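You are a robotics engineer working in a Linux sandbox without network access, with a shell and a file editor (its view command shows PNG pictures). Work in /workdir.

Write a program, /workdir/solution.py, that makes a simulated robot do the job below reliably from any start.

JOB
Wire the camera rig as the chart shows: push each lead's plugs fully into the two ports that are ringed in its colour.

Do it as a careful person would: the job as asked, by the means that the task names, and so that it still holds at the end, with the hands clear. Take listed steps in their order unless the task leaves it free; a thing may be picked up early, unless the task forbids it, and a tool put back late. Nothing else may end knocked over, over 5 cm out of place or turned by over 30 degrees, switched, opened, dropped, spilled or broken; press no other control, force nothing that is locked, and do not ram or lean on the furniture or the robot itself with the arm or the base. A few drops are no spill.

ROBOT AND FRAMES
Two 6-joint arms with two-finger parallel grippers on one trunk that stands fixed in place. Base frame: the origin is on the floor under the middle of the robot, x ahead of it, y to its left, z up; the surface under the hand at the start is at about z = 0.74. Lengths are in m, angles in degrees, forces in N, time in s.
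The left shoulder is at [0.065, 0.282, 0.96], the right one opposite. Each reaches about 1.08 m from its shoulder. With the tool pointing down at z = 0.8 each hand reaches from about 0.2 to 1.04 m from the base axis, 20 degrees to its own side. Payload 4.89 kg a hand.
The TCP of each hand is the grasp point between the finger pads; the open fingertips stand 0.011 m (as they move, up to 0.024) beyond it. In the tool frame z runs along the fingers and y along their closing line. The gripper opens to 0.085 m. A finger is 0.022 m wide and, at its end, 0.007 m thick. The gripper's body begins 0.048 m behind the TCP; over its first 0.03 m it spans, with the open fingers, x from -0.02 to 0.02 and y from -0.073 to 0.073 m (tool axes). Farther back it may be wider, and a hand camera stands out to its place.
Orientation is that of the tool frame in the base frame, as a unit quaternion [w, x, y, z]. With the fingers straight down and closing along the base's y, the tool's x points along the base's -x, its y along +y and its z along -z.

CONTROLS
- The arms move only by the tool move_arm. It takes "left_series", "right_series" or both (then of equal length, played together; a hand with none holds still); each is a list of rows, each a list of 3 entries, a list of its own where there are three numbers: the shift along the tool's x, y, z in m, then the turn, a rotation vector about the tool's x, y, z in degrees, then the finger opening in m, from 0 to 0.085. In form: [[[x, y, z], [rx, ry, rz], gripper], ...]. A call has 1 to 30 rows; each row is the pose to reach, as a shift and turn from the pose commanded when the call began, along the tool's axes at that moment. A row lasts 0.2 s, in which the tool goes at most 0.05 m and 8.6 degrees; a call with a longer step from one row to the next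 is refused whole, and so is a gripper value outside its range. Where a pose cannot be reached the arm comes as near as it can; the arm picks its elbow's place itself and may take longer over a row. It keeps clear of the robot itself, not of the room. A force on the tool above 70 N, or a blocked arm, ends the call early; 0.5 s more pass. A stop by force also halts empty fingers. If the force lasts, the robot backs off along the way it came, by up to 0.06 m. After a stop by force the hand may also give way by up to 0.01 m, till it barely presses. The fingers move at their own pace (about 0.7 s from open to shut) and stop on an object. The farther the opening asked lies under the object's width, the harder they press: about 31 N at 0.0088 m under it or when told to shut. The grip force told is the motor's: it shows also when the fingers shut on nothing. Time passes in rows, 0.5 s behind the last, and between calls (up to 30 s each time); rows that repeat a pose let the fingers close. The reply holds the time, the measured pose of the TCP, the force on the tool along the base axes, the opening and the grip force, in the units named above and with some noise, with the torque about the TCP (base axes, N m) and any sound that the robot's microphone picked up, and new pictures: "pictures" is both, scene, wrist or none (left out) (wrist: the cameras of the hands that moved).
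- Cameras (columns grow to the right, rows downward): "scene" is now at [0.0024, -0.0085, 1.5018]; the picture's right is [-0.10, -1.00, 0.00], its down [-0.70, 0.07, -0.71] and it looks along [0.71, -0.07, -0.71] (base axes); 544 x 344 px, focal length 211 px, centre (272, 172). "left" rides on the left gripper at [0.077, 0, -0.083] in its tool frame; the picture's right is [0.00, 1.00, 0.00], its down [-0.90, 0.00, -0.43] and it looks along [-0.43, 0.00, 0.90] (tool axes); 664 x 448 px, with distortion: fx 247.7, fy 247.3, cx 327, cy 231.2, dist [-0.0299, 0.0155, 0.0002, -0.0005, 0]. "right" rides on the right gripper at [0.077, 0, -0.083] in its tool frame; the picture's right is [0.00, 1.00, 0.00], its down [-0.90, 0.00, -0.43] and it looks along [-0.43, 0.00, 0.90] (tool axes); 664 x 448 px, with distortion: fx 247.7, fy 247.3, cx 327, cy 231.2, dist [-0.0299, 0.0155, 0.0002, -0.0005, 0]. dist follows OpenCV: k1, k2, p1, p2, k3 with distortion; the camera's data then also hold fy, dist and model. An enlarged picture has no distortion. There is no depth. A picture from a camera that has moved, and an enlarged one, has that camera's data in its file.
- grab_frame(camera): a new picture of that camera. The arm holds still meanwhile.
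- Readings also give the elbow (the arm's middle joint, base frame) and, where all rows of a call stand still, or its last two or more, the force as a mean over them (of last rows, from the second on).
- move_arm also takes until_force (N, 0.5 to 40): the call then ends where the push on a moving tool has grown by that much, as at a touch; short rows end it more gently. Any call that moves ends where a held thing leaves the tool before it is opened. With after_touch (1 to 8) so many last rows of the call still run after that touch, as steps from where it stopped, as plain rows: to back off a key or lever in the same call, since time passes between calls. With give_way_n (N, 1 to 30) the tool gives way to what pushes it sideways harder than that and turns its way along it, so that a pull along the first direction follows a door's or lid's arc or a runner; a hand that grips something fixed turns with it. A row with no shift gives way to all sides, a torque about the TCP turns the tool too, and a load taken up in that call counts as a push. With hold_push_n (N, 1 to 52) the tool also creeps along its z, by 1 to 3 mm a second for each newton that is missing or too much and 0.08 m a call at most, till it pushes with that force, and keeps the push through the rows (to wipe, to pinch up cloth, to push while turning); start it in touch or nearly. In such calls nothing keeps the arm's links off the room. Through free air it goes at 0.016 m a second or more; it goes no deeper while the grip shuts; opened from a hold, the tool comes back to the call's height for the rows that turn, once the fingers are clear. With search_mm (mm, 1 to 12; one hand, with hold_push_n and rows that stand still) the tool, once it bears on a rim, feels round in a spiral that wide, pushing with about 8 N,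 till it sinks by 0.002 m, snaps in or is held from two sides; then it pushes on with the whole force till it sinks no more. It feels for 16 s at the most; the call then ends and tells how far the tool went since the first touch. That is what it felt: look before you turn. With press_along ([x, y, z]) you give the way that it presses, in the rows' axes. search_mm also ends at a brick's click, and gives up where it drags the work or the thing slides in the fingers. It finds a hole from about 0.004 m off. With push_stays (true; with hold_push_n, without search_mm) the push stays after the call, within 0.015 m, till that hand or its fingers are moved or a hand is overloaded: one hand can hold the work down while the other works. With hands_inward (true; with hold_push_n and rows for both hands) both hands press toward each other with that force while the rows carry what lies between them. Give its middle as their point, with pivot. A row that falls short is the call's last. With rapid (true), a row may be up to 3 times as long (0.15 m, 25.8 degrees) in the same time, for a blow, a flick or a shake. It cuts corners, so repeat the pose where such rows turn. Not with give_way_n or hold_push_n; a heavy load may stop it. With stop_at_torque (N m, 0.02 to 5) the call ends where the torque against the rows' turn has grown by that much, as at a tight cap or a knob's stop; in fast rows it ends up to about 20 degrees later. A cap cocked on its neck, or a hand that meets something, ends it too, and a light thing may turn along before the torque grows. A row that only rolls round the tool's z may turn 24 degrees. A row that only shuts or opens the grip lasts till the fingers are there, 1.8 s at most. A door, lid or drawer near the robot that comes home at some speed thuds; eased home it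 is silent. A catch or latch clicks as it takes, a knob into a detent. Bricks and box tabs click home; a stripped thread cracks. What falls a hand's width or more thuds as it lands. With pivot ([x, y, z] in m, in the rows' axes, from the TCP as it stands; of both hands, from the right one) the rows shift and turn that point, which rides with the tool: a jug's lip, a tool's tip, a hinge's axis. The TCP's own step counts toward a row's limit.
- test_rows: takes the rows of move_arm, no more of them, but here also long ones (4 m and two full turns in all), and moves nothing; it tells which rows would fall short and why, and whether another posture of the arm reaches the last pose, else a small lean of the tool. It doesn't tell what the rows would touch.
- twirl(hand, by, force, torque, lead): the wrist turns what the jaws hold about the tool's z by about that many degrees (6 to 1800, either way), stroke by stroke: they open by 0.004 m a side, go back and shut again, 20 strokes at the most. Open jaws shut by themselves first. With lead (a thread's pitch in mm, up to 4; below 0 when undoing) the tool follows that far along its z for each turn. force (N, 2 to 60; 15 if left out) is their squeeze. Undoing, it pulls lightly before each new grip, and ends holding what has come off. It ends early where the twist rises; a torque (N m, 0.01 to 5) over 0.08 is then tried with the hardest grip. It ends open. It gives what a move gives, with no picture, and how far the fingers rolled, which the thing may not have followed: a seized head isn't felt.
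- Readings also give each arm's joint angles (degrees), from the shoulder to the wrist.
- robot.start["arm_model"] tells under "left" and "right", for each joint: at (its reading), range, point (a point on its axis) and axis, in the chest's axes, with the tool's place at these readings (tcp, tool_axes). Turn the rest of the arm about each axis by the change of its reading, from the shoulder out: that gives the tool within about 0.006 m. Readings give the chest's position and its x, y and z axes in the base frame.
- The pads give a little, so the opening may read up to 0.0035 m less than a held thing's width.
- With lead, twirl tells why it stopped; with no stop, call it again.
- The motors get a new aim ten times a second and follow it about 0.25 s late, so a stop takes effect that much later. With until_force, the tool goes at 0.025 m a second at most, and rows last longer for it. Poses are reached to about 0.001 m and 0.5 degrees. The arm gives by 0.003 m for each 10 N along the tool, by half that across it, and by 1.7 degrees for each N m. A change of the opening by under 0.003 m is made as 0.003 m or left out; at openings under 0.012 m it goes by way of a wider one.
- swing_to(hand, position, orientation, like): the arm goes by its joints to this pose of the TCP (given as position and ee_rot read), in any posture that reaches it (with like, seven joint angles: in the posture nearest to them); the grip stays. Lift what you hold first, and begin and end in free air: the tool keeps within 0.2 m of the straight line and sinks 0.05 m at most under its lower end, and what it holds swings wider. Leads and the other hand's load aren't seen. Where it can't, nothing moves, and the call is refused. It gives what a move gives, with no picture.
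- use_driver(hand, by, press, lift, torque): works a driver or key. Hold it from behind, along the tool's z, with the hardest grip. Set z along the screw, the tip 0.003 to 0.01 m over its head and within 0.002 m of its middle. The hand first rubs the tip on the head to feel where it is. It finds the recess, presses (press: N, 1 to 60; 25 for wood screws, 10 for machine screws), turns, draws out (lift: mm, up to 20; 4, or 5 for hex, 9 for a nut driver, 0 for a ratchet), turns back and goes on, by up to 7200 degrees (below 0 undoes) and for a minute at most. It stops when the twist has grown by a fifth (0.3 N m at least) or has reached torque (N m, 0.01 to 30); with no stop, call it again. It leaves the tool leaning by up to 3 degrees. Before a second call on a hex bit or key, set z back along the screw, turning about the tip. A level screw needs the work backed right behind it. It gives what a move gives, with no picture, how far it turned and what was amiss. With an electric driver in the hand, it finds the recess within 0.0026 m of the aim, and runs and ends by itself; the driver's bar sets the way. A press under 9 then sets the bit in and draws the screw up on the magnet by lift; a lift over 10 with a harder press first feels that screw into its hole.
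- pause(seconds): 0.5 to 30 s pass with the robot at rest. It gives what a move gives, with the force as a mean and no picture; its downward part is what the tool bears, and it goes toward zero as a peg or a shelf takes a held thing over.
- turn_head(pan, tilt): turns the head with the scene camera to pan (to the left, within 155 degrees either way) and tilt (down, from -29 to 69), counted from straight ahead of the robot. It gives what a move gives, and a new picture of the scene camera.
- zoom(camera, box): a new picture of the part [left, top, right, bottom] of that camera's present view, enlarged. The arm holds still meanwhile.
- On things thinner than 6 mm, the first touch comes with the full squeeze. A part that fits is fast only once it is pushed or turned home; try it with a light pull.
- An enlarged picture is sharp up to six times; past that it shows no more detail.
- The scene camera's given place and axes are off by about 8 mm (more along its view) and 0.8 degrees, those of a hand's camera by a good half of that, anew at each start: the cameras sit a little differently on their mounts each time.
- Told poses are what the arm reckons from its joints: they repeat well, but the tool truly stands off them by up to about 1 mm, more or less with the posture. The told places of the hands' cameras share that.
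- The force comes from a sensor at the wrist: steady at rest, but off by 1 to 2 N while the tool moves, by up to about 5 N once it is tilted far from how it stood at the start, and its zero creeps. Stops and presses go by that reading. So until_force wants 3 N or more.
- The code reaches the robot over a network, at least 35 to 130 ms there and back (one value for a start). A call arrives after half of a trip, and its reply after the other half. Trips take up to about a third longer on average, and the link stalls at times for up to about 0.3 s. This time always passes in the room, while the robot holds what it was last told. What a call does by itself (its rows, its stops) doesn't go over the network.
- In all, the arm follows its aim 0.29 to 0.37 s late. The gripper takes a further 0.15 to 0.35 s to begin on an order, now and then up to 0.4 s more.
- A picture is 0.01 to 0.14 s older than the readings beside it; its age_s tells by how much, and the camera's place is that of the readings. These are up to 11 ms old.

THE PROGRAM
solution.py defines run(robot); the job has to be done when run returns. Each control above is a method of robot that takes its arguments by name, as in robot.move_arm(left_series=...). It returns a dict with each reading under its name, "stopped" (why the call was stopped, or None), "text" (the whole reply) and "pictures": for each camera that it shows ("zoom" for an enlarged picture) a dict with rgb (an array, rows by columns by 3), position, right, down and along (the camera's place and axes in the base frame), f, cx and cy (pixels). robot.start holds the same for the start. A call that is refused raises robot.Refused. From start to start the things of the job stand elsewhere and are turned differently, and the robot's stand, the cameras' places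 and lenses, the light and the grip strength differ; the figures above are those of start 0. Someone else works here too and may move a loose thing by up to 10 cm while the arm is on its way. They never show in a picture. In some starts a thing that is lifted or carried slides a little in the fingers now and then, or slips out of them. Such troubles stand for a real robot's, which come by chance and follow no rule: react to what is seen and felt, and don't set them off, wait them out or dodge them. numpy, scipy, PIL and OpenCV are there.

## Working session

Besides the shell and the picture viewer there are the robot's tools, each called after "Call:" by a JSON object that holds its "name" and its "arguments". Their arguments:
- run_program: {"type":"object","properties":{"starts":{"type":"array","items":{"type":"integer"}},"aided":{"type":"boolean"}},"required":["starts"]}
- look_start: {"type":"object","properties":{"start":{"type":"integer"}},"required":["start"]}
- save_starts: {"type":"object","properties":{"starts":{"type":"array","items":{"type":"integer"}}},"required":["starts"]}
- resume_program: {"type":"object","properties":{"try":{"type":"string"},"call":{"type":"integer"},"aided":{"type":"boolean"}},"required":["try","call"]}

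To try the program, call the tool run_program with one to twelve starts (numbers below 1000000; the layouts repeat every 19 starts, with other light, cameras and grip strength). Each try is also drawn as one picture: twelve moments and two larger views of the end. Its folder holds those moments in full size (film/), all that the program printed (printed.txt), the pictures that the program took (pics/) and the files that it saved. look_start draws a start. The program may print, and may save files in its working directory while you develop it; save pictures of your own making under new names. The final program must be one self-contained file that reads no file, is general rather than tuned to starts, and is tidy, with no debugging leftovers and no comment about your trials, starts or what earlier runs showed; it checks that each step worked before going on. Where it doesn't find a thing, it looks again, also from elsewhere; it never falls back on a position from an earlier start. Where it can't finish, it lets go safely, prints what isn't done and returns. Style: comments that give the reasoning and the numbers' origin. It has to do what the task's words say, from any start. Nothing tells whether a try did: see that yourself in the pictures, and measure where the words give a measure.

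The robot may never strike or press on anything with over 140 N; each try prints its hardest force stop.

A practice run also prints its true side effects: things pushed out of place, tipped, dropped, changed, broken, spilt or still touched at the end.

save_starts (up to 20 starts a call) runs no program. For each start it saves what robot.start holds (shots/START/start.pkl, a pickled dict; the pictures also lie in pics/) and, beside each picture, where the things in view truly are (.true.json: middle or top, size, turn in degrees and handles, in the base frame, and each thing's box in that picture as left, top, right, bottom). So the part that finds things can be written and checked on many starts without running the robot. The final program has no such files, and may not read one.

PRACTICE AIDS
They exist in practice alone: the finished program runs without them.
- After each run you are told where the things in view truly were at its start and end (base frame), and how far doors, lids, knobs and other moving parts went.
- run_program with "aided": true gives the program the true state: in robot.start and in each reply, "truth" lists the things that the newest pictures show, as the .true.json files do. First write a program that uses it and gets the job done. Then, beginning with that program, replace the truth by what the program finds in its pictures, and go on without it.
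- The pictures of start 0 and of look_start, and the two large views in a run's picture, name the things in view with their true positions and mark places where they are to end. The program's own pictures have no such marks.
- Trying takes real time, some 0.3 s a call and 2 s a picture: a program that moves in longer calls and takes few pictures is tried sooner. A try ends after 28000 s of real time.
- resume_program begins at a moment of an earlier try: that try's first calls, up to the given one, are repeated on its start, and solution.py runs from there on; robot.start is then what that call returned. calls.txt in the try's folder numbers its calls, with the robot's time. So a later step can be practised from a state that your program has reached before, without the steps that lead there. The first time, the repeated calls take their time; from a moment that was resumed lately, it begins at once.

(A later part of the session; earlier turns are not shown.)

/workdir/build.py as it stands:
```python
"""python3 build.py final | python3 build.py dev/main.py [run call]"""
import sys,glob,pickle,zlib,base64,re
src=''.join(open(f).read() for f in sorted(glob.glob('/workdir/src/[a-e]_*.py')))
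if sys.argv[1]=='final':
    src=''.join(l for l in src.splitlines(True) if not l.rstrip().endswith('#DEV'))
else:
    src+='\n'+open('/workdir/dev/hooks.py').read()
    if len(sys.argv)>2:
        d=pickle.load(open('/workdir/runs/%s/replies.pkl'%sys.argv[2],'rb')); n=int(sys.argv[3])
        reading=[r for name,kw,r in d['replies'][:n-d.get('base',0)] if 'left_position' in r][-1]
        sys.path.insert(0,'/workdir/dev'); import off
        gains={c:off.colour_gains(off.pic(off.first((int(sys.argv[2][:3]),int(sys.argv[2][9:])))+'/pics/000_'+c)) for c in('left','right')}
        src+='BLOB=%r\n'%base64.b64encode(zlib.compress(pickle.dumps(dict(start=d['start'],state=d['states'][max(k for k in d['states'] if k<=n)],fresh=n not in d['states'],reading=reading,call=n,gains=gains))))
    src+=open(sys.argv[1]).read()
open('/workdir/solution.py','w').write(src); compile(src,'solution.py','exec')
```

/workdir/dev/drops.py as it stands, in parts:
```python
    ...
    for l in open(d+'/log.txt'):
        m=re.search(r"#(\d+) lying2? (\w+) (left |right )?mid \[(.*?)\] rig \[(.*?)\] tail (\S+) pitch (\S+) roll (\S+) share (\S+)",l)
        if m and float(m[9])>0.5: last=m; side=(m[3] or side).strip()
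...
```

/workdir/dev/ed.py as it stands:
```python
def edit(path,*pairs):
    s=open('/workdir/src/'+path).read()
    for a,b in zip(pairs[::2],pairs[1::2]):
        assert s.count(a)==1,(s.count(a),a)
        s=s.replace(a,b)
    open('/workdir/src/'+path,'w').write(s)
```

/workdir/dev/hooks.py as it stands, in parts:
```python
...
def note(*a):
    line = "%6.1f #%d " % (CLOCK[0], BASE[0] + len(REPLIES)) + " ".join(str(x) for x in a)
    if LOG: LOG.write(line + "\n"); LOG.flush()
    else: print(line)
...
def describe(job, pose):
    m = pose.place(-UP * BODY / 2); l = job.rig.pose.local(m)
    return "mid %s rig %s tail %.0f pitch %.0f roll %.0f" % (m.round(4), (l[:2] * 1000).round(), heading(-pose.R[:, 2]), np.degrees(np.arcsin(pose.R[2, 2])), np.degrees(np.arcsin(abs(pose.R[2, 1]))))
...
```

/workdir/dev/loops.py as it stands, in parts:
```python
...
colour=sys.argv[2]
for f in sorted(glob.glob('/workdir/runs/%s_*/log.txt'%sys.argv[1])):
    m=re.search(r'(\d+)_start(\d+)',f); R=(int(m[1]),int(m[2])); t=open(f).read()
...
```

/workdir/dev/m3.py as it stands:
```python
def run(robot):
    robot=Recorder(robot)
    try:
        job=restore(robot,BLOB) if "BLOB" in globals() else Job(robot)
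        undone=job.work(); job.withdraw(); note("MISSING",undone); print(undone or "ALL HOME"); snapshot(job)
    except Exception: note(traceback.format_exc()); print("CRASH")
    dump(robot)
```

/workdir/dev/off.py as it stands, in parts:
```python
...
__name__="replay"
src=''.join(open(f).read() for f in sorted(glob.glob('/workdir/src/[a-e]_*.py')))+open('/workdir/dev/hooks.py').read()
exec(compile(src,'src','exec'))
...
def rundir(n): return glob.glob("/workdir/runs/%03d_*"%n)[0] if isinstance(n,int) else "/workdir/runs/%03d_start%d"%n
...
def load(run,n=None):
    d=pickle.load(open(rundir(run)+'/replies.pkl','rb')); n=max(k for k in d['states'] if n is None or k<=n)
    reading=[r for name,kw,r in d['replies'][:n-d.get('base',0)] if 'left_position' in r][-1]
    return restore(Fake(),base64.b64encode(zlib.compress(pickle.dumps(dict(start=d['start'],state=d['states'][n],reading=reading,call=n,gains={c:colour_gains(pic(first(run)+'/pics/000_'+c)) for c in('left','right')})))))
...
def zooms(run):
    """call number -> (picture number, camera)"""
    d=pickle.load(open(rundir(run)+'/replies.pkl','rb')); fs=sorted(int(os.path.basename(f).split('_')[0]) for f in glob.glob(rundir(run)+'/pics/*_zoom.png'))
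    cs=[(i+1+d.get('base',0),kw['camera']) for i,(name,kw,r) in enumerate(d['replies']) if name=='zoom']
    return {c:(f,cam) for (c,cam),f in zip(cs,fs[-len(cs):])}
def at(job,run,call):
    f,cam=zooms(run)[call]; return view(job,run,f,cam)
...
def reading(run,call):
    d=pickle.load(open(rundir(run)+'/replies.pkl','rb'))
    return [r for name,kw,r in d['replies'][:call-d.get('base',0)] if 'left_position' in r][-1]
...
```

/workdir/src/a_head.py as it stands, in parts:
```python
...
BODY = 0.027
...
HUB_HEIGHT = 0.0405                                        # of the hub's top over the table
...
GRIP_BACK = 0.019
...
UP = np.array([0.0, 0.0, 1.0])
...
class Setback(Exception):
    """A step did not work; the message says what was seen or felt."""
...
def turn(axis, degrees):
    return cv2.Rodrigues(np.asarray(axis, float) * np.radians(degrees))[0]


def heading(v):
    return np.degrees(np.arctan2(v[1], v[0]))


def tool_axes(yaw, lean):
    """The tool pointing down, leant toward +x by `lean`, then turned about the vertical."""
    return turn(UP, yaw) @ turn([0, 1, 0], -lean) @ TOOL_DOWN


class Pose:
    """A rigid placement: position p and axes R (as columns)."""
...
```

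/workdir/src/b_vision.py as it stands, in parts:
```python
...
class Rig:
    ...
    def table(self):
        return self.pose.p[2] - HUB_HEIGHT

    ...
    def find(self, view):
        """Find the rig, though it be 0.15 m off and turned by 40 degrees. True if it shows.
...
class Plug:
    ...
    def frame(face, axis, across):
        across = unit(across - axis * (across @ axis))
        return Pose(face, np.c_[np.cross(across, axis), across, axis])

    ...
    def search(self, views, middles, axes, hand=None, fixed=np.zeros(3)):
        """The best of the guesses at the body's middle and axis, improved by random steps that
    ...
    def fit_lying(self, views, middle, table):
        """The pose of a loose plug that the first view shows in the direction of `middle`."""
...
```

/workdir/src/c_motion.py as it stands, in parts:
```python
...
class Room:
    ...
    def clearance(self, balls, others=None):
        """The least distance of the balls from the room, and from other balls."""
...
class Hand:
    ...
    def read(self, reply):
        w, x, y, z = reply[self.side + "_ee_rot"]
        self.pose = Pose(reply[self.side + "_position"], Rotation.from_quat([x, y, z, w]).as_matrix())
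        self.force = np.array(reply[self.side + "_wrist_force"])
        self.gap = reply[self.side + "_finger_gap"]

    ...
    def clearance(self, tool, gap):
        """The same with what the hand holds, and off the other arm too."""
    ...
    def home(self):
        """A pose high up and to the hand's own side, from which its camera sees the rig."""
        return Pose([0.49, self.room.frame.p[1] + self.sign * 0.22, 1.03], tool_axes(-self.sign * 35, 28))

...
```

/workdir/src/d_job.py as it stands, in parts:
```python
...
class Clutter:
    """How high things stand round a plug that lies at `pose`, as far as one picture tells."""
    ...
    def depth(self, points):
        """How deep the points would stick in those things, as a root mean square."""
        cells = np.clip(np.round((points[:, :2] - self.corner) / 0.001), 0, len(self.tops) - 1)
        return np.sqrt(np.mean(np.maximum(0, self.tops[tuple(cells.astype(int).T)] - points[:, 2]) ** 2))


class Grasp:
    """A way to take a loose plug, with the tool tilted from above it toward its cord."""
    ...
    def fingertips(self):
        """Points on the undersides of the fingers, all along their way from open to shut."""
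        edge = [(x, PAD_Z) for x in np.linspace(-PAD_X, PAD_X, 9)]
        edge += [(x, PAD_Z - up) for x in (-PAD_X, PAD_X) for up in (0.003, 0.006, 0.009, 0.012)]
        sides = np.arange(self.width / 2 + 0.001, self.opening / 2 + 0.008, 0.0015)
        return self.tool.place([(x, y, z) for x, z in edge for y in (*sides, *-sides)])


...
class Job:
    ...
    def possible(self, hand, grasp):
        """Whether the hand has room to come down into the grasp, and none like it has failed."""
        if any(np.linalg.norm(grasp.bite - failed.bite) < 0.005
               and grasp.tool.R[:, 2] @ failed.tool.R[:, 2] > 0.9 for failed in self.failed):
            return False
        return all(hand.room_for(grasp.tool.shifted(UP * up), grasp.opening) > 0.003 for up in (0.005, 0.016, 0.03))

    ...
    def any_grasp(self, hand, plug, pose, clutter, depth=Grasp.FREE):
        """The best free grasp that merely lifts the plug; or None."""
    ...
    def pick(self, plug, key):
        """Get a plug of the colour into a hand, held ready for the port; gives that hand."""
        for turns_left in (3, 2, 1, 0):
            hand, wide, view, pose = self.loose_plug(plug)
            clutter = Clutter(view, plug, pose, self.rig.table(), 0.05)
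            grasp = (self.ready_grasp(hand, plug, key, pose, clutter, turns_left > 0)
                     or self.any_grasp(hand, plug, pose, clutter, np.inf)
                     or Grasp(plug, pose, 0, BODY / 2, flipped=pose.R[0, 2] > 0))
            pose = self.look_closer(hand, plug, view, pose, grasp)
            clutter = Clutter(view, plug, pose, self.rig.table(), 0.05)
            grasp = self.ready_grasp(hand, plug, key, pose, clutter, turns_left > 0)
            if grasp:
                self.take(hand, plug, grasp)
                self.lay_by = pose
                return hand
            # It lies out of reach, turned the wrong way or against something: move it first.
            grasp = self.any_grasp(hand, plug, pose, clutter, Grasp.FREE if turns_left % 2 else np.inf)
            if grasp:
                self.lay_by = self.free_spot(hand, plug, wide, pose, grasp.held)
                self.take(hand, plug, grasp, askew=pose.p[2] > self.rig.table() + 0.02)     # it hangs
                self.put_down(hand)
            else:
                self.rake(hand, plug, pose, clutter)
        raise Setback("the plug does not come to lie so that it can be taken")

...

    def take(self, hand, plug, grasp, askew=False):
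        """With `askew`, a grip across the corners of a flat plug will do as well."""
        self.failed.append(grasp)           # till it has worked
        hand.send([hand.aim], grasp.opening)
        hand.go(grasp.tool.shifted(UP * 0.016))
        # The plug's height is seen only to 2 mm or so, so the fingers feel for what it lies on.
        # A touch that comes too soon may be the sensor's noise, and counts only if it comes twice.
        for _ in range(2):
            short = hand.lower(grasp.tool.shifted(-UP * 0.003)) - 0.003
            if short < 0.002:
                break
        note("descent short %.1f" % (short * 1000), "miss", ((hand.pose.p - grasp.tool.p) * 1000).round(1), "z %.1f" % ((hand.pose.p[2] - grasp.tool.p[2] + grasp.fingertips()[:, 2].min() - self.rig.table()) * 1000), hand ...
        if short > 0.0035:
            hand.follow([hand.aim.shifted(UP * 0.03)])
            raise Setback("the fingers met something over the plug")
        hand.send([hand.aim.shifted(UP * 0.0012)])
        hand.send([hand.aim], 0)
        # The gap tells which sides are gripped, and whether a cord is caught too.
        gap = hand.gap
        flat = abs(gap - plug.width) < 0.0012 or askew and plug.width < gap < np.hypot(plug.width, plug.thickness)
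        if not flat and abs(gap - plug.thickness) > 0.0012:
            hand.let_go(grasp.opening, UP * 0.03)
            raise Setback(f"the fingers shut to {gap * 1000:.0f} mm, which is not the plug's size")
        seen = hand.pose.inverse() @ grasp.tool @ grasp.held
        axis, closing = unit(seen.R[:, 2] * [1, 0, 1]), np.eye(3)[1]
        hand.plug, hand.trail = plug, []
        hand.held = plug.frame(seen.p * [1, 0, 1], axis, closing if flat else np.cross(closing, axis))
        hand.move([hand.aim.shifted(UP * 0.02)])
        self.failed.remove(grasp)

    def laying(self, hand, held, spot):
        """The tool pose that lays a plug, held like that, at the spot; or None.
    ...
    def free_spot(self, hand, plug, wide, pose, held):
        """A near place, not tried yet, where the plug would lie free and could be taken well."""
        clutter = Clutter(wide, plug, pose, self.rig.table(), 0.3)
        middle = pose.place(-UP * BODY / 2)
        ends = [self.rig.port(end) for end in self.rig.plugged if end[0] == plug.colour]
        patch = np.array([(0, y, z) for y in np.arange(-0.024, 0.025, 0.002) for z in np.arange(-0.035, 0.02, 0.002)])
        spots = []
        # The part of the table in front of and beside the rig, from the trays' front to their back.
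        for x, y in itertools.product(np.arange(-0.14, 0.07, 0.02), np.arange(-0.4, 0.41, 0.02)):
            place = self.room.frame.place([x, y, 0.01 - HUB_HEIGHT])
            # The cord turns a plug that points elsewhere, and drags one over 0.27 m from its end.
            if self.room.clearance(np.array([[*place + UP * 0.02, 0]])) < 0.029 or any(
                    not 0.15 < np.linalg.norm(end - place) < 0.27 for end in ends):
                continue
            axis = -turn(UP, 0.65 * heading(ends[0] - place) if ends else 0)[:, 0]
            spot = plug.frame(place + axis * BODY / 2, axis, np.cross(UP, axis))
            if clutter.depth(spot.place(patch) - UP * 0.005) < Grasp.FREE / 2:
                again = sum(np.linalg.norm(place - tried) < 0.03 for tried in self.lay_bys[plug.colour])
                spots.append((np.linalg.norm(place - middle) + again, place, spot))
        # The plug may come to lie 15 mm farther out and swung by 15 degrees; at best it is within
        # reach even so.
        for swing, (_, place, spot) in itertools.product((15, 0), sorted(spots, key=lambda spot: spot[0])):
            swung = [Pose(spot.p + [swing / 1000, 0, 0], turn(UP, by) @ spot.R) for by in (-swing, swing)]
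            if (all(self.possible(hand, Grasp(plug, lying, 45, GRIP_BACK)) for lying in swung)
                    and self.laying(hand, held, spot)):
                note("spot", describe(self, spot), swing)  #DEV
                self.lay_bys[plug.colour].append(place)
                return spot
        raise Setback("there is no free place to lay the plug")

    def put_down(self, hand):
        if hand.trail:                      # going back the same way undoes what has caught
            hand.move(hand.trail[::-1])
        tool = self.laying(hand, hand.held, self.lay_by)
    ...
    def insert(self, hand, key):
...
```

```bash
cd /workdir && cat > /tmp/e1.py <<'EOF'
import sys; sys.path.insert(0,'/workdir/dev')
from ed import edit
s=open('/workdir/src/d_job.py').read()
old=s[s.index("        spots = []\n"):s.index("        raise Setback(\"there is no free place")]
new='''        spots = []
        # The part of the table in front of and beside the rig, from the trays' front to their back.
        for x, y in itertools.product(np.arange(-0.14, 0.07, 0.02), np.arange(-0.4, 0.41, 0.02)):
            place = self.room.frame.place([x, y, 0.01 - HUB_HEIGHT])
            cord = ends[0] - place if ends else np.array([0.2, 0, 0])
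            reach = np.linalg.norm(cord)
            if not 0.15 < reach < 0.3 or self.room.clearance(np.array([[*place + UP * 0.02, 0]])) < 0.029:
                continue
            # The cord drags a plug that lies over 0.27 m from its other end, and turns one that
            # points away from its own lie. Such spots count as farther off, the more so the worse.
            again = sum(np.linalg.norm(place - tried) < 0.03 for tried in self.lay_bys[plug.colour])
            cost = np.linalg.norm(place - middle) + again + 10 * max(0, reach - 0.27)
            for twist in (0, -20, 20, -40, 40):
                axis = -turn(UP, 0.65 * heading(cord) + twist)[:, 0]
                spot = plug.frame(place + axis * BODY / 2, axis, np.cross(UP, axis))
                # It may come to lie 15 mm farther out and swung by 15 degrees; at best it is within
                # reach even so.
                if clutter.depth(spot.place(patch) - UP * 0.005) < Grasp.FREE / 2:
                    spots += [(cost + (abs(twist) - swing) / 100, swing, place, spot) for swing in (15, 0)]
        for _, swing, place, spot in sorted(spots, key=lambda spot: spot[0]):
            swung = [Pose(spot.p + [swing / 1000, 0, 0], turn(UP, by) @ spot.R) for by in (-swing, swing)]
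            if (all(self.possible(hand, Grasp(plug, lying, 45, GRIP_BACK)) for lying in swung)
                    and self.laying(hand, held, spot)):
                note("spot", describe(self, spot), swing)  #DEV
                self.lay_bys[plug.colour].append(place)
                return spot
'''
edit('d_job.py',old,new,
'self.take(hand, plug, grasp, askew=pose.p[2] > self.rig.table() + 0.02)     # it hangs','self.take(hand, plug, grasp, roughly=True)',
'''    def take(self, hand, plug, grasp, askew=False):
        """With `askew`, a grip across the corners of a flat plug will do as well."""''',
'''    def take(self, hand, plug, grasp, roughly=False):
        """Grip and lift a plug. With `roughly`, a shallow grip or one across its corners will do."""''',
'''        if short > 0.0035:
''','''        # Fingers that stop over the tray's floor stand on a rim, and get hold of too little.
        on_floor = grasp.fingertips()[:, 2].min() + short < self.rig.table() + 0.0065
        if short > (0.0035 if on_floor or roughly else 0.001):
''',
'''        gap = hand.gap
        flat = abs(gap - plug.width) < 0.0012 or askew and plug.width < gap < np.hypot(plug.width, plug.thickness)
''','''        gap = hand.gap
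        askew = plug.flat and plug.width < gap < np.hypot(plug.width, plug.thickness)
        flat = abs(gap - plug.width) < 0.0012 or (askew and roughly)
''')
edit('c_motion.py','self.sign * 0.22, 1.03], tool_axes(-self.sign * 35, 28))','self.sign * 0.26, 1.03], tool_axes(-self.sign * 38, 28))')
EOF
python3 /tmp/e1.py
cat > /tmp/t7.py <<'EOF'
import sys,re; sys.path.insert(0,'/workdir/dev')
from off import *
import off
for s in range(2060,2072):
    R=(50,s); L=open(rundir(R)+'/log.txt').read().split('\n'); z=zooms(R)
    for i,l in enumerate(L):
        if ' spot ' in l or 'no free place' in l:
            c2=int(re.search(r'#(\d+)',l)[1]); l2=[x for x in L[:i] if 'lying2' in x][-1]; l1=[x for x in L[:i] if ' lying ' in x][-1]
            c1=int(re.search(r'#(\d+)',l1)[1]); cw=c1
            while cw-1 in z and z[cw-1][1]==z[c1][1] and reading(R,cw-1)['clock']==reading(R,c1)['clock']: cw-=1
            colour,side=l1.split()[3:5]; mid=np.array(re.search(r'mid \[(.*?)\]',l2)[1].split(),float)
            job=load(R,c1); hand=job.hands[side=='right']; plug=job.plugs[colour]
            wide,v1,v2=at(job,R,cw),at(job,R,c1),at(job,R,c2)
            pose,share=plug.fit_lying([v1,v2],mid,job.rig.table())
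            import io,contextlib
            with contextlib.redirect_stdout(io.StringIO()) as f:
                g=job.any_grasp(hand,plug,pose,Clutter(v1,plug,pose,job.rig.table(),0.05),np.inf); t=time.time()
                try: job.free_spot(hand,plug,wide,pose,g.held)
                except Setback as e: print(e)
            print(s,c2,colour,l2[l2.index('rig'):][:28],'| was',l[l.find('rig'):][:28] if 'rig' in l else 'none',l[-2:],'| now',f.getvalue().split('\n')[-2][-48:],'%.1fs'%(time.time()-t))
EOF
python3 /tmp/t7.py
```

```text
2060 206 green rig [  27. -359.] tail 43 pi | was rig [ -80. -300.] tail 26 pi 15 | now 1 ] rig [ -60. -341.] tail 32 pitch -0 roll 0 15 0.5s
2060 255 blue rig [ 38. 341.] tail -43 pit | was rig [-40. 340.] tail -34 pit 15 | now 51 ] rig [-40. 340.] tail -34 pitch -0 roll 0 15 0.4s
2060 338 orange rig [  25. -280.] tail 35 pi | was rig [ -80. -260.] tail 27 pi 15 | now 1 ] rig [ -80. -260.] tail 27 pitch -0 roll 0 15 0.4s
2060 421 red rig [   3. -224.] tail 31 pi | was rig [-120. -160.] tail 19 pi  0 | now 51 ] rig [-120. -160.] tail 19 pitch -0 roll 0 0 0.4s
2061 208 green rig [  60. -338.] tail 45 pi | was rig [ -40. -341.] tail 33 pi 15 | now 01] rig [ -41. -340.] tail 33 pitch -0 roll 0 15 0.4s
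2061 273 blue rig [ 46. 343.] tail -47 pit | was rig [-79. 300.] tail -28 pit 15 | now 501] rig [-59. 340.] tail -34 pitch -0 roll 0 15 0.3s
2061 322 yellow rig [  8. 291.] tail -38 pit | was rig [-81. 260.] tail -28 pit 15 | now 501] rig [-81. 260.] tail -28 pitch -0 roll 0 15 0.3s
2061 372 orange rig [  35. -279.] tail 35 pi | was rig [ -60. -280.] tail 29 pi 15 | now 01] rig [ -60. -280.] tail 29 pitch -0 roll 0 15 0.4s
2061 422 purple rig [-12. 236.] tail -32 pit | was none ug | now 7501] rig [-40. 260.] tail -38 pitch -0 roll 0 0 0.4s
2061 429 purple rig [-12. 235.] tail -32 pit | was none ug | now 7501] rig [-40. 260.] tail -38 pitch -0 roll 0 0 0.4s
2061 468 red rig [   0. -230.] tail 28 pi | was rig [-100. -161.] tail 19 pi 15 | now 01] rig [-100. -161.] tail 19 pitch -0 roll 0 15 0.4s
2061 526 purple rig [-52. 130.] tail 53 pitc | was none ug | now 7501] rig [-41. 260.] tail -38 pitch -0 roll 0 0 0.4s
2061 535 purple rig [-53. 131.] tail 53 pitc | was none ug | now 7501] rig [-99. 180.] tail -4 pitch -0 roll 0 15 0.3s
2061 543 purple rig [-53. 130.] tail 53 pitc | was none ug | now 01] rig [-100.  179.] tail -4 pitch -0 roll 0 15 0.4s
2061 570 purple rig [-54. 131.] tail 53 pitc | was none ug | now 01] rig [-100.  179.] tail -4 pitch -0 roll 0 15 0.3s
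2061 605 purple rig [-53. 130.] tail 53 pitc | was none ug | now 01] rig [-100.  180.] tail -4 pitch -0 roll 0 15 0.4s
2061 614 purple rig [-53. 130.] tail 53 pitc | was none ug | now 01] rig [-100.  179.] tail -4 pitch -0 roll 0 15 0.3s
2062 250 green rig [  49. -328.] tail 68 pi | was rig [ -41. -321.] tail 32 pi 15 | now 06] rig [ -41. -321.] tail 32 pitch -0 roll 0 15 0.3s
2062 294 blue rig [ 70. 286.] tail -31 pit | was rig [-41. 300.] tail -31 pit 15 | now 506] rig [-40. 299.] tail -31 pitch -0 roll 0 15 0.3s
2062 403 purple rig [-14. 248.] tail -33 pit | was rig [ 20. 280.] tail -46 pit  0 | now 7506] rig [ 20. 280.] tail -46 pitch -0 roll 0 0 0.3s
2063 235 blue rig [ 66. 347.] tail -40 pit | was rig [-80. 180.] tail -4 pitc 15 | now 7498] rig [ 20. 360.] tail -40 pitch -0 roll 0 0 0.3s
2063 283 yellow rig [ 41. 306.] tail -37 pit | was rig [-41. 260.] tail -27 pit 15 | now 498] rig [-41. 260.] tail -27 pitch -0 roll 0 15 0.3s
2064 244 blue rig [ 35. 328.] tail -41 pit | was rig [-40. 320.] tail -34 pit 15 | now 505] rig [-40. 320.] tail -34 pitch -0 roll 0 15 0.3s
2064 327 orange rig [  21. -289.] tail 33 pi | was rig [ -40. -300.] tail 33 pi 15 | now 05] rig [ -40. -300.] tail 33 pitch -0 roll 0 15 0.3s
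2065 205 green rig [  52. -338.] tail 40 pi | was rig [ -40. -340.] tail 34 pi 15 | now 95] rig [ -40. -340.] tail 34 pitch -0 roll 0 15 0.3s
2065 250 blue rig [ 60. 341.] tail -50 pit | was rig [-40. 340.] tail -35 pit 15 | now 495] rig [-40. 340.] tail -35 pitch -0 roll 0 15 0.3s
2066 204 green rig [  66. -332.] tail 40 pi | was rig [  20. -360.] tail 42 pi  0 | now 492] rig [  21. -360.] tail 42 pitch -0 roll 0 0 0.3s
2066 249 blue rig [ 41. 337.] tail -42 pit | was rig [-40. 340.] tail -36 pit 15 | now 492] rig [-40. 340.] tail -36 pitch -0 roll 0 15 0.4s
2066 331 orange rig [  38. -301.] tail 37 pi | was rig [  20. -300.] tail 41 pi  0 | now 492] rig [  20. -300.] tail 41 pitch -0 roll 0 0 0.4s
2066 414 red rig [  25. -232.] tail 32 pi | was rig [   0. -240.] tail 38 pi  0 | now 492] rig [   0. -240.] tail 38 pitch -0 roll 0 0 0.4s
2067 205 green rig [  68. -336.] tail 44 pi | was rig [ -80. -180.] tail 8 pit 15 | now 499] rig [  20. -361.] tail 43 pitch -0 roll 0 0 0.4s
2067 247 blue rig [ 51. 342.] tail -42 pit | was rig [-40. 340.] tail -35 pit 15 | now 499] rig [-40. 340.] tail -35 pitch -0 roll 0 15 0.4s
2067 330 orange rig [  39. -304.] tail 40 pi | was rig [ -40. -260.] tail 31 pi 15 | now 99] rig [ -40. -260.] tail 31 pitch -0 roll 0 15 0.4s
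2068 232 blue rig [ 62. 340.] tail -41 pit | was rig [-40. 340.] tail -32 pit 15 | now 496] rig [-40. 340.] tail -32 pitch -0 roll 0 15 0.4s
2069 204 green rig [  64. -337.] tail 42 pi | was rig [ -40. -340.] tail 32 pi 15 | now 97] rig [ -40. -341.] tail 32 pitch -0 roll 0 15 0.3s
2070 206 green rig [  47. -335.] tail 47 pi | was rig [ -80. -300.] tail 27 pi 15 | now 06] rig [ -60. -341.] tail 33 pitch -0 roll 0 15 0.3s
2070 247 blue rig [ 51. 345.] tail -45 pit | was rig [-40. 340.] tail -33 pit 15 | now 506] rig [-40. 340.] tail -33 pitch -0 roll 0 15 0.3s
2070 331 orange rig [  14. -280.] tail 35 pi | was rig [ -80. -260.] tail 28 pi 15 | now 06] rig [ -80. -260.] tail 28 pitch -0 roll 0 15 0.3s
2070 414 red rig [  -8. -220.] tail 29 pi | was rig [-120. -160.] tail 20 pi  0 | now 506] rig [-120. -160.] tail 20 pitch -0 roll 0 0 0.4s
```

```bash
cd /workdir && sed -i 's/again + 10 \* max(0, reach - 0.27)/again + 30 * max(0, reach - 0.27)/; s|(abs(twist) - swing) / 100|(abs(twist) - swing) / 50|' src/d_job.py && python3 /tmp/t7.py | awk '{print}' | cut -c1-170 | grep "2061\|2063\|2067\|2066\|2060"; grep -n "#4[12][0-9] DONE" runs/050_start2061/log.txt; python3 build.py dev/m3.py 050_start2061 454
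```

```text
2060 206 green rig [  27. -359.] tail 43 pi | was rig [ -80. -300.] tail 26 pi 15 | now 1 ] rig [ -80. -301.] tail 26 pitch -0 roll 0 15 0.4s
2060 255 blue rig [ 38. 341.] tail -43 pit | was rig [-40. 340.] tail -34 pit 15 | now 51 ] rig [-40. 340.] tail -34 pitch -0 roll 0 15 0.3s
2060 338 orange rig [  25. -280.] tail 35 pi | was rig [ -80. -260.] tail 27 pi 15 | now 1 ] rig [ -80. -260.] tail 27 pitch -0 roll 0 15 0.4s
2060 421 red rig [   3. -224.] tail 31 pi | was rig [-120. -160.] tail 19 pi  0 | now 51 ] rig [-120. -160.] tail 19 pitch -0 roll 0 0 0.4s
2061 208 green rig [  60. -338.] tail 45 pi | was rig [ -40. -341.] tail 33 pi 15 | now 01] rig [ -41. -340.] tail 33 pitch -0 roll 0 15 0.3s
2061 273 blue rig [ 46. 343.] tail -47 pit | was rig [-79. 300.] tail -28 pit 15 | now 501] rig [-79. 320.] tail -30 pitch -0 roll 0 15 0.3s
2061 322 yellow rig [  8. 291.] tail -38 pit | was rig [-81. 260.] tail -28 pit 15 | now 501] rig [-81. 260.] tail -28 pitch -0 roll 0 15 0.3s
2061 372 orange rig [  35. -279.] tail 35 pi | was rig [ -60. -280.] tail 29 pi 15 | now 01] rig [ -60. -280.] tail 29 pitch -0 roll 0 15 0.3s
2061 422 purple rig [-12. 236.] tail -32 pit | was none ug | now 7501] rig [-40. 260.] tail -38 pitch -0 roll 0 0 0.3s
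2061 429 purple rig [-12. 235.] tail -32 pit | was none ug | now 01] rig [-100.  180.] tail -4 pitch -0 roll 0 15 0.3s
2061 468 red rig [   0. -230.] tail 28 pi | was rig [-100. -161.] tail 19 pi 15 | now 01] rig [-100. -161.] tail 19 pitch -0 roll 0 15 0.4s
2061 526 purple rig [-52. 130.] tail 53 pitc | was none ug | now 7501] rig [-41. 260.] tail -38 pitch -0 roll 0 0 0.4s
2061 535 purple rig [-53. 131.] tail 53 pitc | was none ug | now 7501] rig [-99. 180.] tail -4 pitch -0 roll 0 15 0.4s
2061 543 purple rig [-53. 130.] tail 53 pitc | was none ug | now 01] rig [-100.  179.] tail -4 pitch -0 roll 0 15 0.3s
2061 570 purple rig [-54. 131.] tail 53 pitc | was none ug | now 01] rig [-100.  179.] tail -4 pitch -0 roll 0 15 0.4s
2061 605 purple rig [-53. 130.] tail 53 pitc | was none ug | now 01] rig [-100.  180.] tail -4 pitch -0 roll 0 15 0.4s
2061 614 purple rig [-53. 130.] tail 53 pitc | was none ug | now 01] rig [-100.  179.] tail -4 pitch -0 roll 0 15 0.3s
2063 235 blue rig [ 66. 347.] tail -40 pit | was rig [-80. 180.] tail -4 pitc 15 | now 7498] rig [-80. 180.] tail -4 pitch -0 roll 0 15 0.4s
2063 283 yellow rig [ 41. 306.] tail -37 pit | was rig [-41. 260.] tail -27 pit 15 | now 498] rig [-41. 260.] tail -27 pitch -0 roll 0 15 0.3s
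2066 204 green rig [  66. -332.] tail 40 pi | was rig [  20. -360.] tail 42 pi  0 | now 492] rig [  21. -360.] tail 42 pitch -0 roll 0 0 0.3s
2066 249 blue rig [ 41. 337.] tail -42 pit | was rig [-40. 340.] tail -36 pit 15 | now 492] rig [-40. 340.] tail -36 pitch -0 roll 0 15 0.3s
2066 331 orange rig [  38. -301.] tail 37 pi | was rig [  20. -300.] tail 41 pi  0 | now 492] rig [  20. -300.] tail 41 pitch -0 roll 0 0 0.3s
2066 414 red rig [  25. -232.] tail 32 pi | was rig [   0. -240.] tail 38 pi  0 | now 492] rig [   0. -240.] tail 38 pitch -0 roll 0 0 0.3s
2067 205 green rig [  68. -336.] tail 44 pi | was rig [ -80. -180.] tail 8 pit 15 | now 499] rig [ -80. -181.] tail 8 pitch -0 roll 0 15 0.3s
2067 247 blue rig [ 51. 342.] tail -42 pit | was rig [-40. 340.] tail -35 pit 15 | now 499] rig [-40. 340.] tail -35 pitch -0 roll 0 15 0.3s
2067 330 orange rig [  39. -304.] tail 40 pi | was rig [ -40. -260.] tail 31 pi 15 | now 99] rig [ -40. -260.] tail 31 pitch -0 roll 0 15 0.3s
266: 629.3 #416 DONE ('orange', 'hub')
```

Call:
{"name": "resume_program", "arguments": {"try": "050_start2061", "call": 454}}

```text
start 2061: the program ran to its end; ended at 1237 s after 286 calls; force stops 0; side effects: none; picture: runs/051_start2061/film.png
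truly, at the start (base frame, m): blue lead middle [0.812, 0.432, 0.746]; blue plug middle [0.694, 0.446, 0.75], turned -87.0 degrees; blue plug middle [0.696, 0.406, 0.75], turned -87.0 degrees; yellow lead middle [0.817, 0.351, 0.746]; yellow plug middle [0.696, 0.364, 0.75], turned -87.0 degrees; yellow plug middle [0.698, 0.324, 0.75], turned -87.0 degrees; purple lead middle [0.821, 0.269, 0.746]; purple plug middle [0.702, 0.282, 0.75], turned -87.0 degrees; purple plug middle [0.705, 0.242, 0.75], turned -87.0 degrees; red lead middle [0.812, -0.257, 0.746]; red plug middle [0.694, -0.236, 0.75], turned -90.0 degrees; red plug middle [0.694, -0.276, 0.75], turned -91.0 degrees; orange lead middle [0.811, -0.339, 0.746]; orange plug middle [0.692, -0.318, 0.75], turned -90.0 degrees; orange plug middle [0.691, -0.358, 0.75], turned -91.0 degrees; green lead middle [0.81, -0.421, 0.746]
truly, at the end (base frame, m): blue lead middle [0.87, 0.148, 0.84]; blue plug middle [0.793, 0.11, 0.795], turned 88.0 degrees; blue plug middle [0.906, 0.131, 0.807], turned -91.0 degrees; yellow lead middle [0.856, 0.108, 0.842]; yellow plug middle [0.788, 0.023, 0.792], turned -163.0 degrees; yellow plug middle [0.905, 0.088, 0.804], turned -91.0 degrees; purple lead middle [0.861, 0.048, 0.84]; purple plug middle [0.785, -0.065, 0.794], turned -173.0 degrees; purple plug middle [0.903, 0.029, 0.812], turned -90.0 degrees; red lead middle [0.886, -0.121, 0.852]; red plug middle [0.9, -0.036, 0.8], turned -94.0 degrees; red plug middle [0.783, -0.109, 0.794], turned -23.0 degrees; orange lead middle [0.848, -0.11, 0.812]; orange plug middle [0.898, -0.096, 0.804], turned -88.0 degrees; orange plug middle [0.787, -0.022, 0.792], turned -10.0 degrees; green lead middle [0.855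, -0.052, 0.808]
the device's yellow plug: the fingers met something on their way to the plug
ALL HOME
```

```bash
cd /workdir && grep -v "register\|find" runs/051_start2061/log.txt | grep -v "standing.* out -\|standing.* out 0.[0-5]" | cut -c1-170 | head -120
```

```text
 708.5 #464 standing ('green', 'hub') out 0.8 share 2.49 of 4
 708.5 #464 standing ('orange', 'hub') out 0.8 share 2.85 of 4
 708.5 #464 standing ('yellow', 'hub') out 0.9 share 2.91 of 4
 732.8 #474 standing ('orange', 'hub') out 0.8 share 3.89 of 8
 753.0 #484 standing ('orange', 'hub') out 0.7 share 2.89 of 4
 774.7 #494 standing ('orange', 'hub') out 0.7 share 4.50 of 8
 783.6 #497   push left 0.8 off [-0.43 -1.13] F [0. 0. 0.] turn 0.33 
 785.0 #498   push left 0.8 off [-0.35 -0.95] F [-1.2 -1.7  6.5] turn 0.43 
 786.4 #499   push left 0.7 off [-0.19 -1.06] F [-1.5 -0.9 12.4] turn 0.41 
 787.7 #500   push left 0.5 off [-0.22 -0.89] F [-2.3 -1.7 19.1] turn 0.83 
 789.1 #501   push left -3.6 off [ 0.07 -1.2 ] F [-3.4 -3.7 18. ] turn 0.42 
 793.2 #504 DONE ('orange', 'hub')
 798.7 #508 lying purple left mid [0.7386 0.1356 0.7527] rig [-53. 131.] tail 53 pitch -24 roll 3 share 1.00
 798.7 #508 any grasp (-20, 4, np.float64(0.0)) least depth 0.00
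 802.1 #510 lying2 purple mid [0.7389 0.1341 0.7513] rig [-52. 130.] tail 53 pitch -24 roll 1 share 0.95
 802.1 #510 any grasp (-20, 4, np.float64(0.23)) least depth 0.00
 802.1 #510 spot mid [0.694  0.185  0.7501] rig [-99. 179.] tail -4 pitch -0 roll 0 15
 807.5 #513    call left 5 stopped in row 5 (left hand): the force on the tool changed by as much [] F [-1.6  1.7  0.9] gap 0.0191
 808.7 #514    call left 3 stopped in row 3 (left hand): the force on the tool changed by as much [] F [-1.8  1.7  1. ] gap 0.0191
 808.7 #514 descent short 2.5 miss [-0.3 -0.6  2.5] z 3.6 [-1.8  1.7  1. ]
 817.9 #519 put down short 0.1
 822.5 #524 lying purple left mid [0.7036 0.1825 0.7558] rig [-90. 177.] tail -15 pitch -1 roll 0 share 0.97
 822.5 #524 ready grasp tilt 45 back 21.0 spare 5.4 depth 0.00
 825.4 #526 lying2 purple mid [0.7039 0.1799 0.7518] rig [-89. 174.] tail -2 pitch -24 roll 0 share 0.99
 825.4 #526 ready grasp tilt 50 back 20.0 spare 5.1 depth 0.00
 830.9 #529 descent short -2.8 miss [ 0.3 -0.2 -2.8] z 7.1 [-0.8 -1.2 -0.3]
 837.4 #534   feel 1.2
 839.3 #535   feel 0.7
 841.2 #536   feel 1.3
 843.3 #537   feel 1.2
 845.2 #538   feel 0.7
 855.8 #539   feel 1.1
 860.4 #543 sight ('purple', 'hub') share 0.84 moved in hand [ 0.6  1.2 -0.1] [ 0.   2.8 -0. ] y 1.2 spare 4.1
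 863.9 #545   push left 11.8 off [ 0.31 -0.39] F [0. 0. 0.] turn 0.16 
 865.2 #546   push left 8.7 off [0.08 0.3 ] F [-0.5  0.9  2.1] turn 0.24 
 866.6 #547   push left 6.7 off [0.03 0.1 ] F [-0.8  1.4  7.4] turn 0.45 
 868.0 #548   push left 5.1 off [-0.43  0.02] F [ 1.1  1.2 10.2] turn 0.53 
 869.3 #549   push left 3.9 off [ 0.27 -0.15] F [-1.2  1.7 15. ] turn 0.21 
 870.7 #550    call left 3  ['heard: snap'] F [ 0.   1.5 13.8] gap 0.0121
 870.7 #550   push left -0.3 off [-0.15  0.32] F [ 1.3 -0.8 15.1] turn 0.43 snap
 874.8 #553 DONE ('purple', 'hub')
 881.1 #557 lying red right mid [ 0.7788 -0.2288  0.7515] rig [   1. -230.] tail 28 pitch -11 roll 0 share 1.00
 881.1 #557 ready grasp tilt 45 back 20.0 spare 4.4 depth 0.29
 883.7 #559 lying2 red mid [ 0.7789 -0.2279  0.7499] rig [   1. -229.] tail 28 pitch -10 roll 0 share 0.98
 883.7 #559 any grasp (40, 8, np.float64(0.0)) least depth 0.00
 883.7 #559 spot mid [ 0.7571 -0.2577  0.7501] rig [ -20. -260.] tail 37 pitch -0 roll 0 0
 889.1 #562    call right 5 stopped in row 5 (right hand): the force on the tool changed by as muc [] F [ 2.7 -0.7  1. ] gap 0.0191
 889.1 #562 descent short -0.6 miss [ 0.3  0.1 -0.6] z 4.1 [ 2.7 -0.7  1. ]
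 897.1 #567    call right 6 stopped in row 6 (right hand): the force on the tool changed by as muc [] F [ 2.7 -1.2  0.4] gap 0.0121
 897.1 #567 put down short 2.4
 902.2 #572 lying red right mid [ 0.7582 -0.2564  0.7485] rig [ -19. -259.] tail 36 pitch -6 roll 1 share 1.00
 902.2 #572 ready grasp tilt 50 back 20.0 spare 5.1 depth 0.00
 905.0 #574 lying2 red mid [ 0.7574 -0.2565  0.7489] rig [ -20. -259.] tail 36 pitch -8 roll 0 share 0.99
 905.0 #574 ready grasp tilt 50 back 20.0 spare 5.1 depth 0.00
 910.1 #577    call right 5 stopped in row 5 (right hand): the force on the tool changed by as muc [] F [ 2.8 -1.5  1.3] gap 0.0187
 910.1 #577 descent short -1.1 miss [-0.  -0.7 -1.1] z 4.1 [ 2.8 -1.5  1.3]
 916.8 #582   feel 1.1
 918.6 #583   feel 1.2
 920.5 #584   feel 1.3
 922.4 #585   feel 1.3
 924.2 #586   feel 0.8
 926.1 #587   feel 1.0
 932.8 #588   feel 0.4
 937.6 #592 sight ('red', 'hub') share 0.92 moved in hand [ 2.5  0.4 -0.5] [-0.   6.5  0. ] y 0.4 spare 3.0
 941.0 #594   push left 11.0 off [0.12 0.06] F [0. 0. 0.] turn 0.05 
 942.4 #595   push left 7.8 off [-0.08  0.06] F [0.6 0.3 2.1] turn 0.04 
 943.8 #596   push left 6.4 off [-0.23  0.13] F [ 0.6 -0.2  6. ] turn 0.40 
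 945.1 #597   push left 4.5 off [0.15 0.28] F [-1.6 -0.8 10. ] turn 0.40 
 946.5 #598   push left 3.4 off [0.07 0.03] F [-0.6 -0.9 15.3] turn 0.45 
 947.9 #599    call right 3  ['heard: snap'] F [-3.9  2.7 15.1] gap 0.0121
 947.9 #599   push left -0.8 off [0.34 0.06] F [-0.4  1.4 15.1] turn 0.12 snap
 952.0 #602 DONE ('red', 'hub')
 969.6 #612 standing ('orange', 'hub') out 0.8 share 2.72 of 4
 969.6 #612 standing ('yellow', 'device') out 0.7 share 1.71 of 4
 969.6 #612 standing ('yellow', 'hub') out 0.6 share 2.83 of 4
 969.6 #612 standing ('blue', 'hub') out 0.6 share 2.02 of 4
 994.8 #622 standing ('orange', 'hub') out 0.8 share 3.29 of 8
 994.8 #622 standing ('yellow', 'device') out 0.8 share 3.16 of 8
1014.0 #632 standing ('yellow', 'device') out 0.8 share 2.06 of 4
1035.6 #642 standing ('yellow', 'device') out 0.7 share 3.42 of 8
1042.6 #644    call left 9 stopped in row 7 (left hand): the force on the tool changed by as much [] F [-4.9  1.6 -0.3] gap 0.025
1044.9 #646 SETBACK the device's yellow plug the fingers met something on their way to the plug
1067.3 #659 DONE ('yellow', 'device')
1085.8 #669 standing ('orange', 'hub') out 0.7 share 2.87 of 4
1085.8 #669 DONE ('orange', 'hub')
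1104.2 #679 standing ('green', 'hub') out 0.7 share 2.56 of 4
1104.2 #679 standing ('orange', 'hub') out 0.7 share 2.75 of 4
1104.2 #679 standing ('yellow', 'hub') out 1.1 share 2.68 of 4
1104.2 #679 standing ('blue', 'hub') out 1.2 share 2.07 of 4
1129.5 #689 standing ('orange', 'hub') out 0.7 share 3.19 of 8
1129.5 #689 standing ('yellow', 'hub') out 1.0 share 3.28 of 8
1149.9 #699 standing ('yellow', 'hub') out 1.0 share 2.70 of 4
1171.9 #709 standing ('yellow', 'hub') out 1.0 share 3.34 of 8
1180.8 #712   push left 0.9 off [ 0.   -0.86] F [0. 0. 0.] turn 0.28 
1182.2 #713   push left 0.8 off [-0.29 -0.78] F [-0.3 -1.5  6.4] turn 0.83 
1183.5 #714   push left 0.7 off [-0.19 -0.96] F [-0.5 -1.8 13.2] turn 0.79 
1184.9 #715   push left -0.5 off [ 0.1  -1.37] F [-1.3 -2.9 17.1] turn 0.37 
1186.3 #716   push left -4.0 off [ 0.05 -1.54] F [-1.1 -3.2 17.5] turn 0.25 
1190.4 #719 DONE ('yellow', 'hub')
1206.5 #729 standing ('orange', 'hub') out 0.6 share 2.75 of 4
1206.5 #729 standing ('yellow', 'hub') out 0.7 share 2.79 of 4
1206.5 #729 standing ('blue', 'hub') out 0.9 share 1.90 of 4
1232.0 #739 standing ('yellow', 'hub') out 0.7 share 3.70 of 8
1236.7 #740 MISSING []
```

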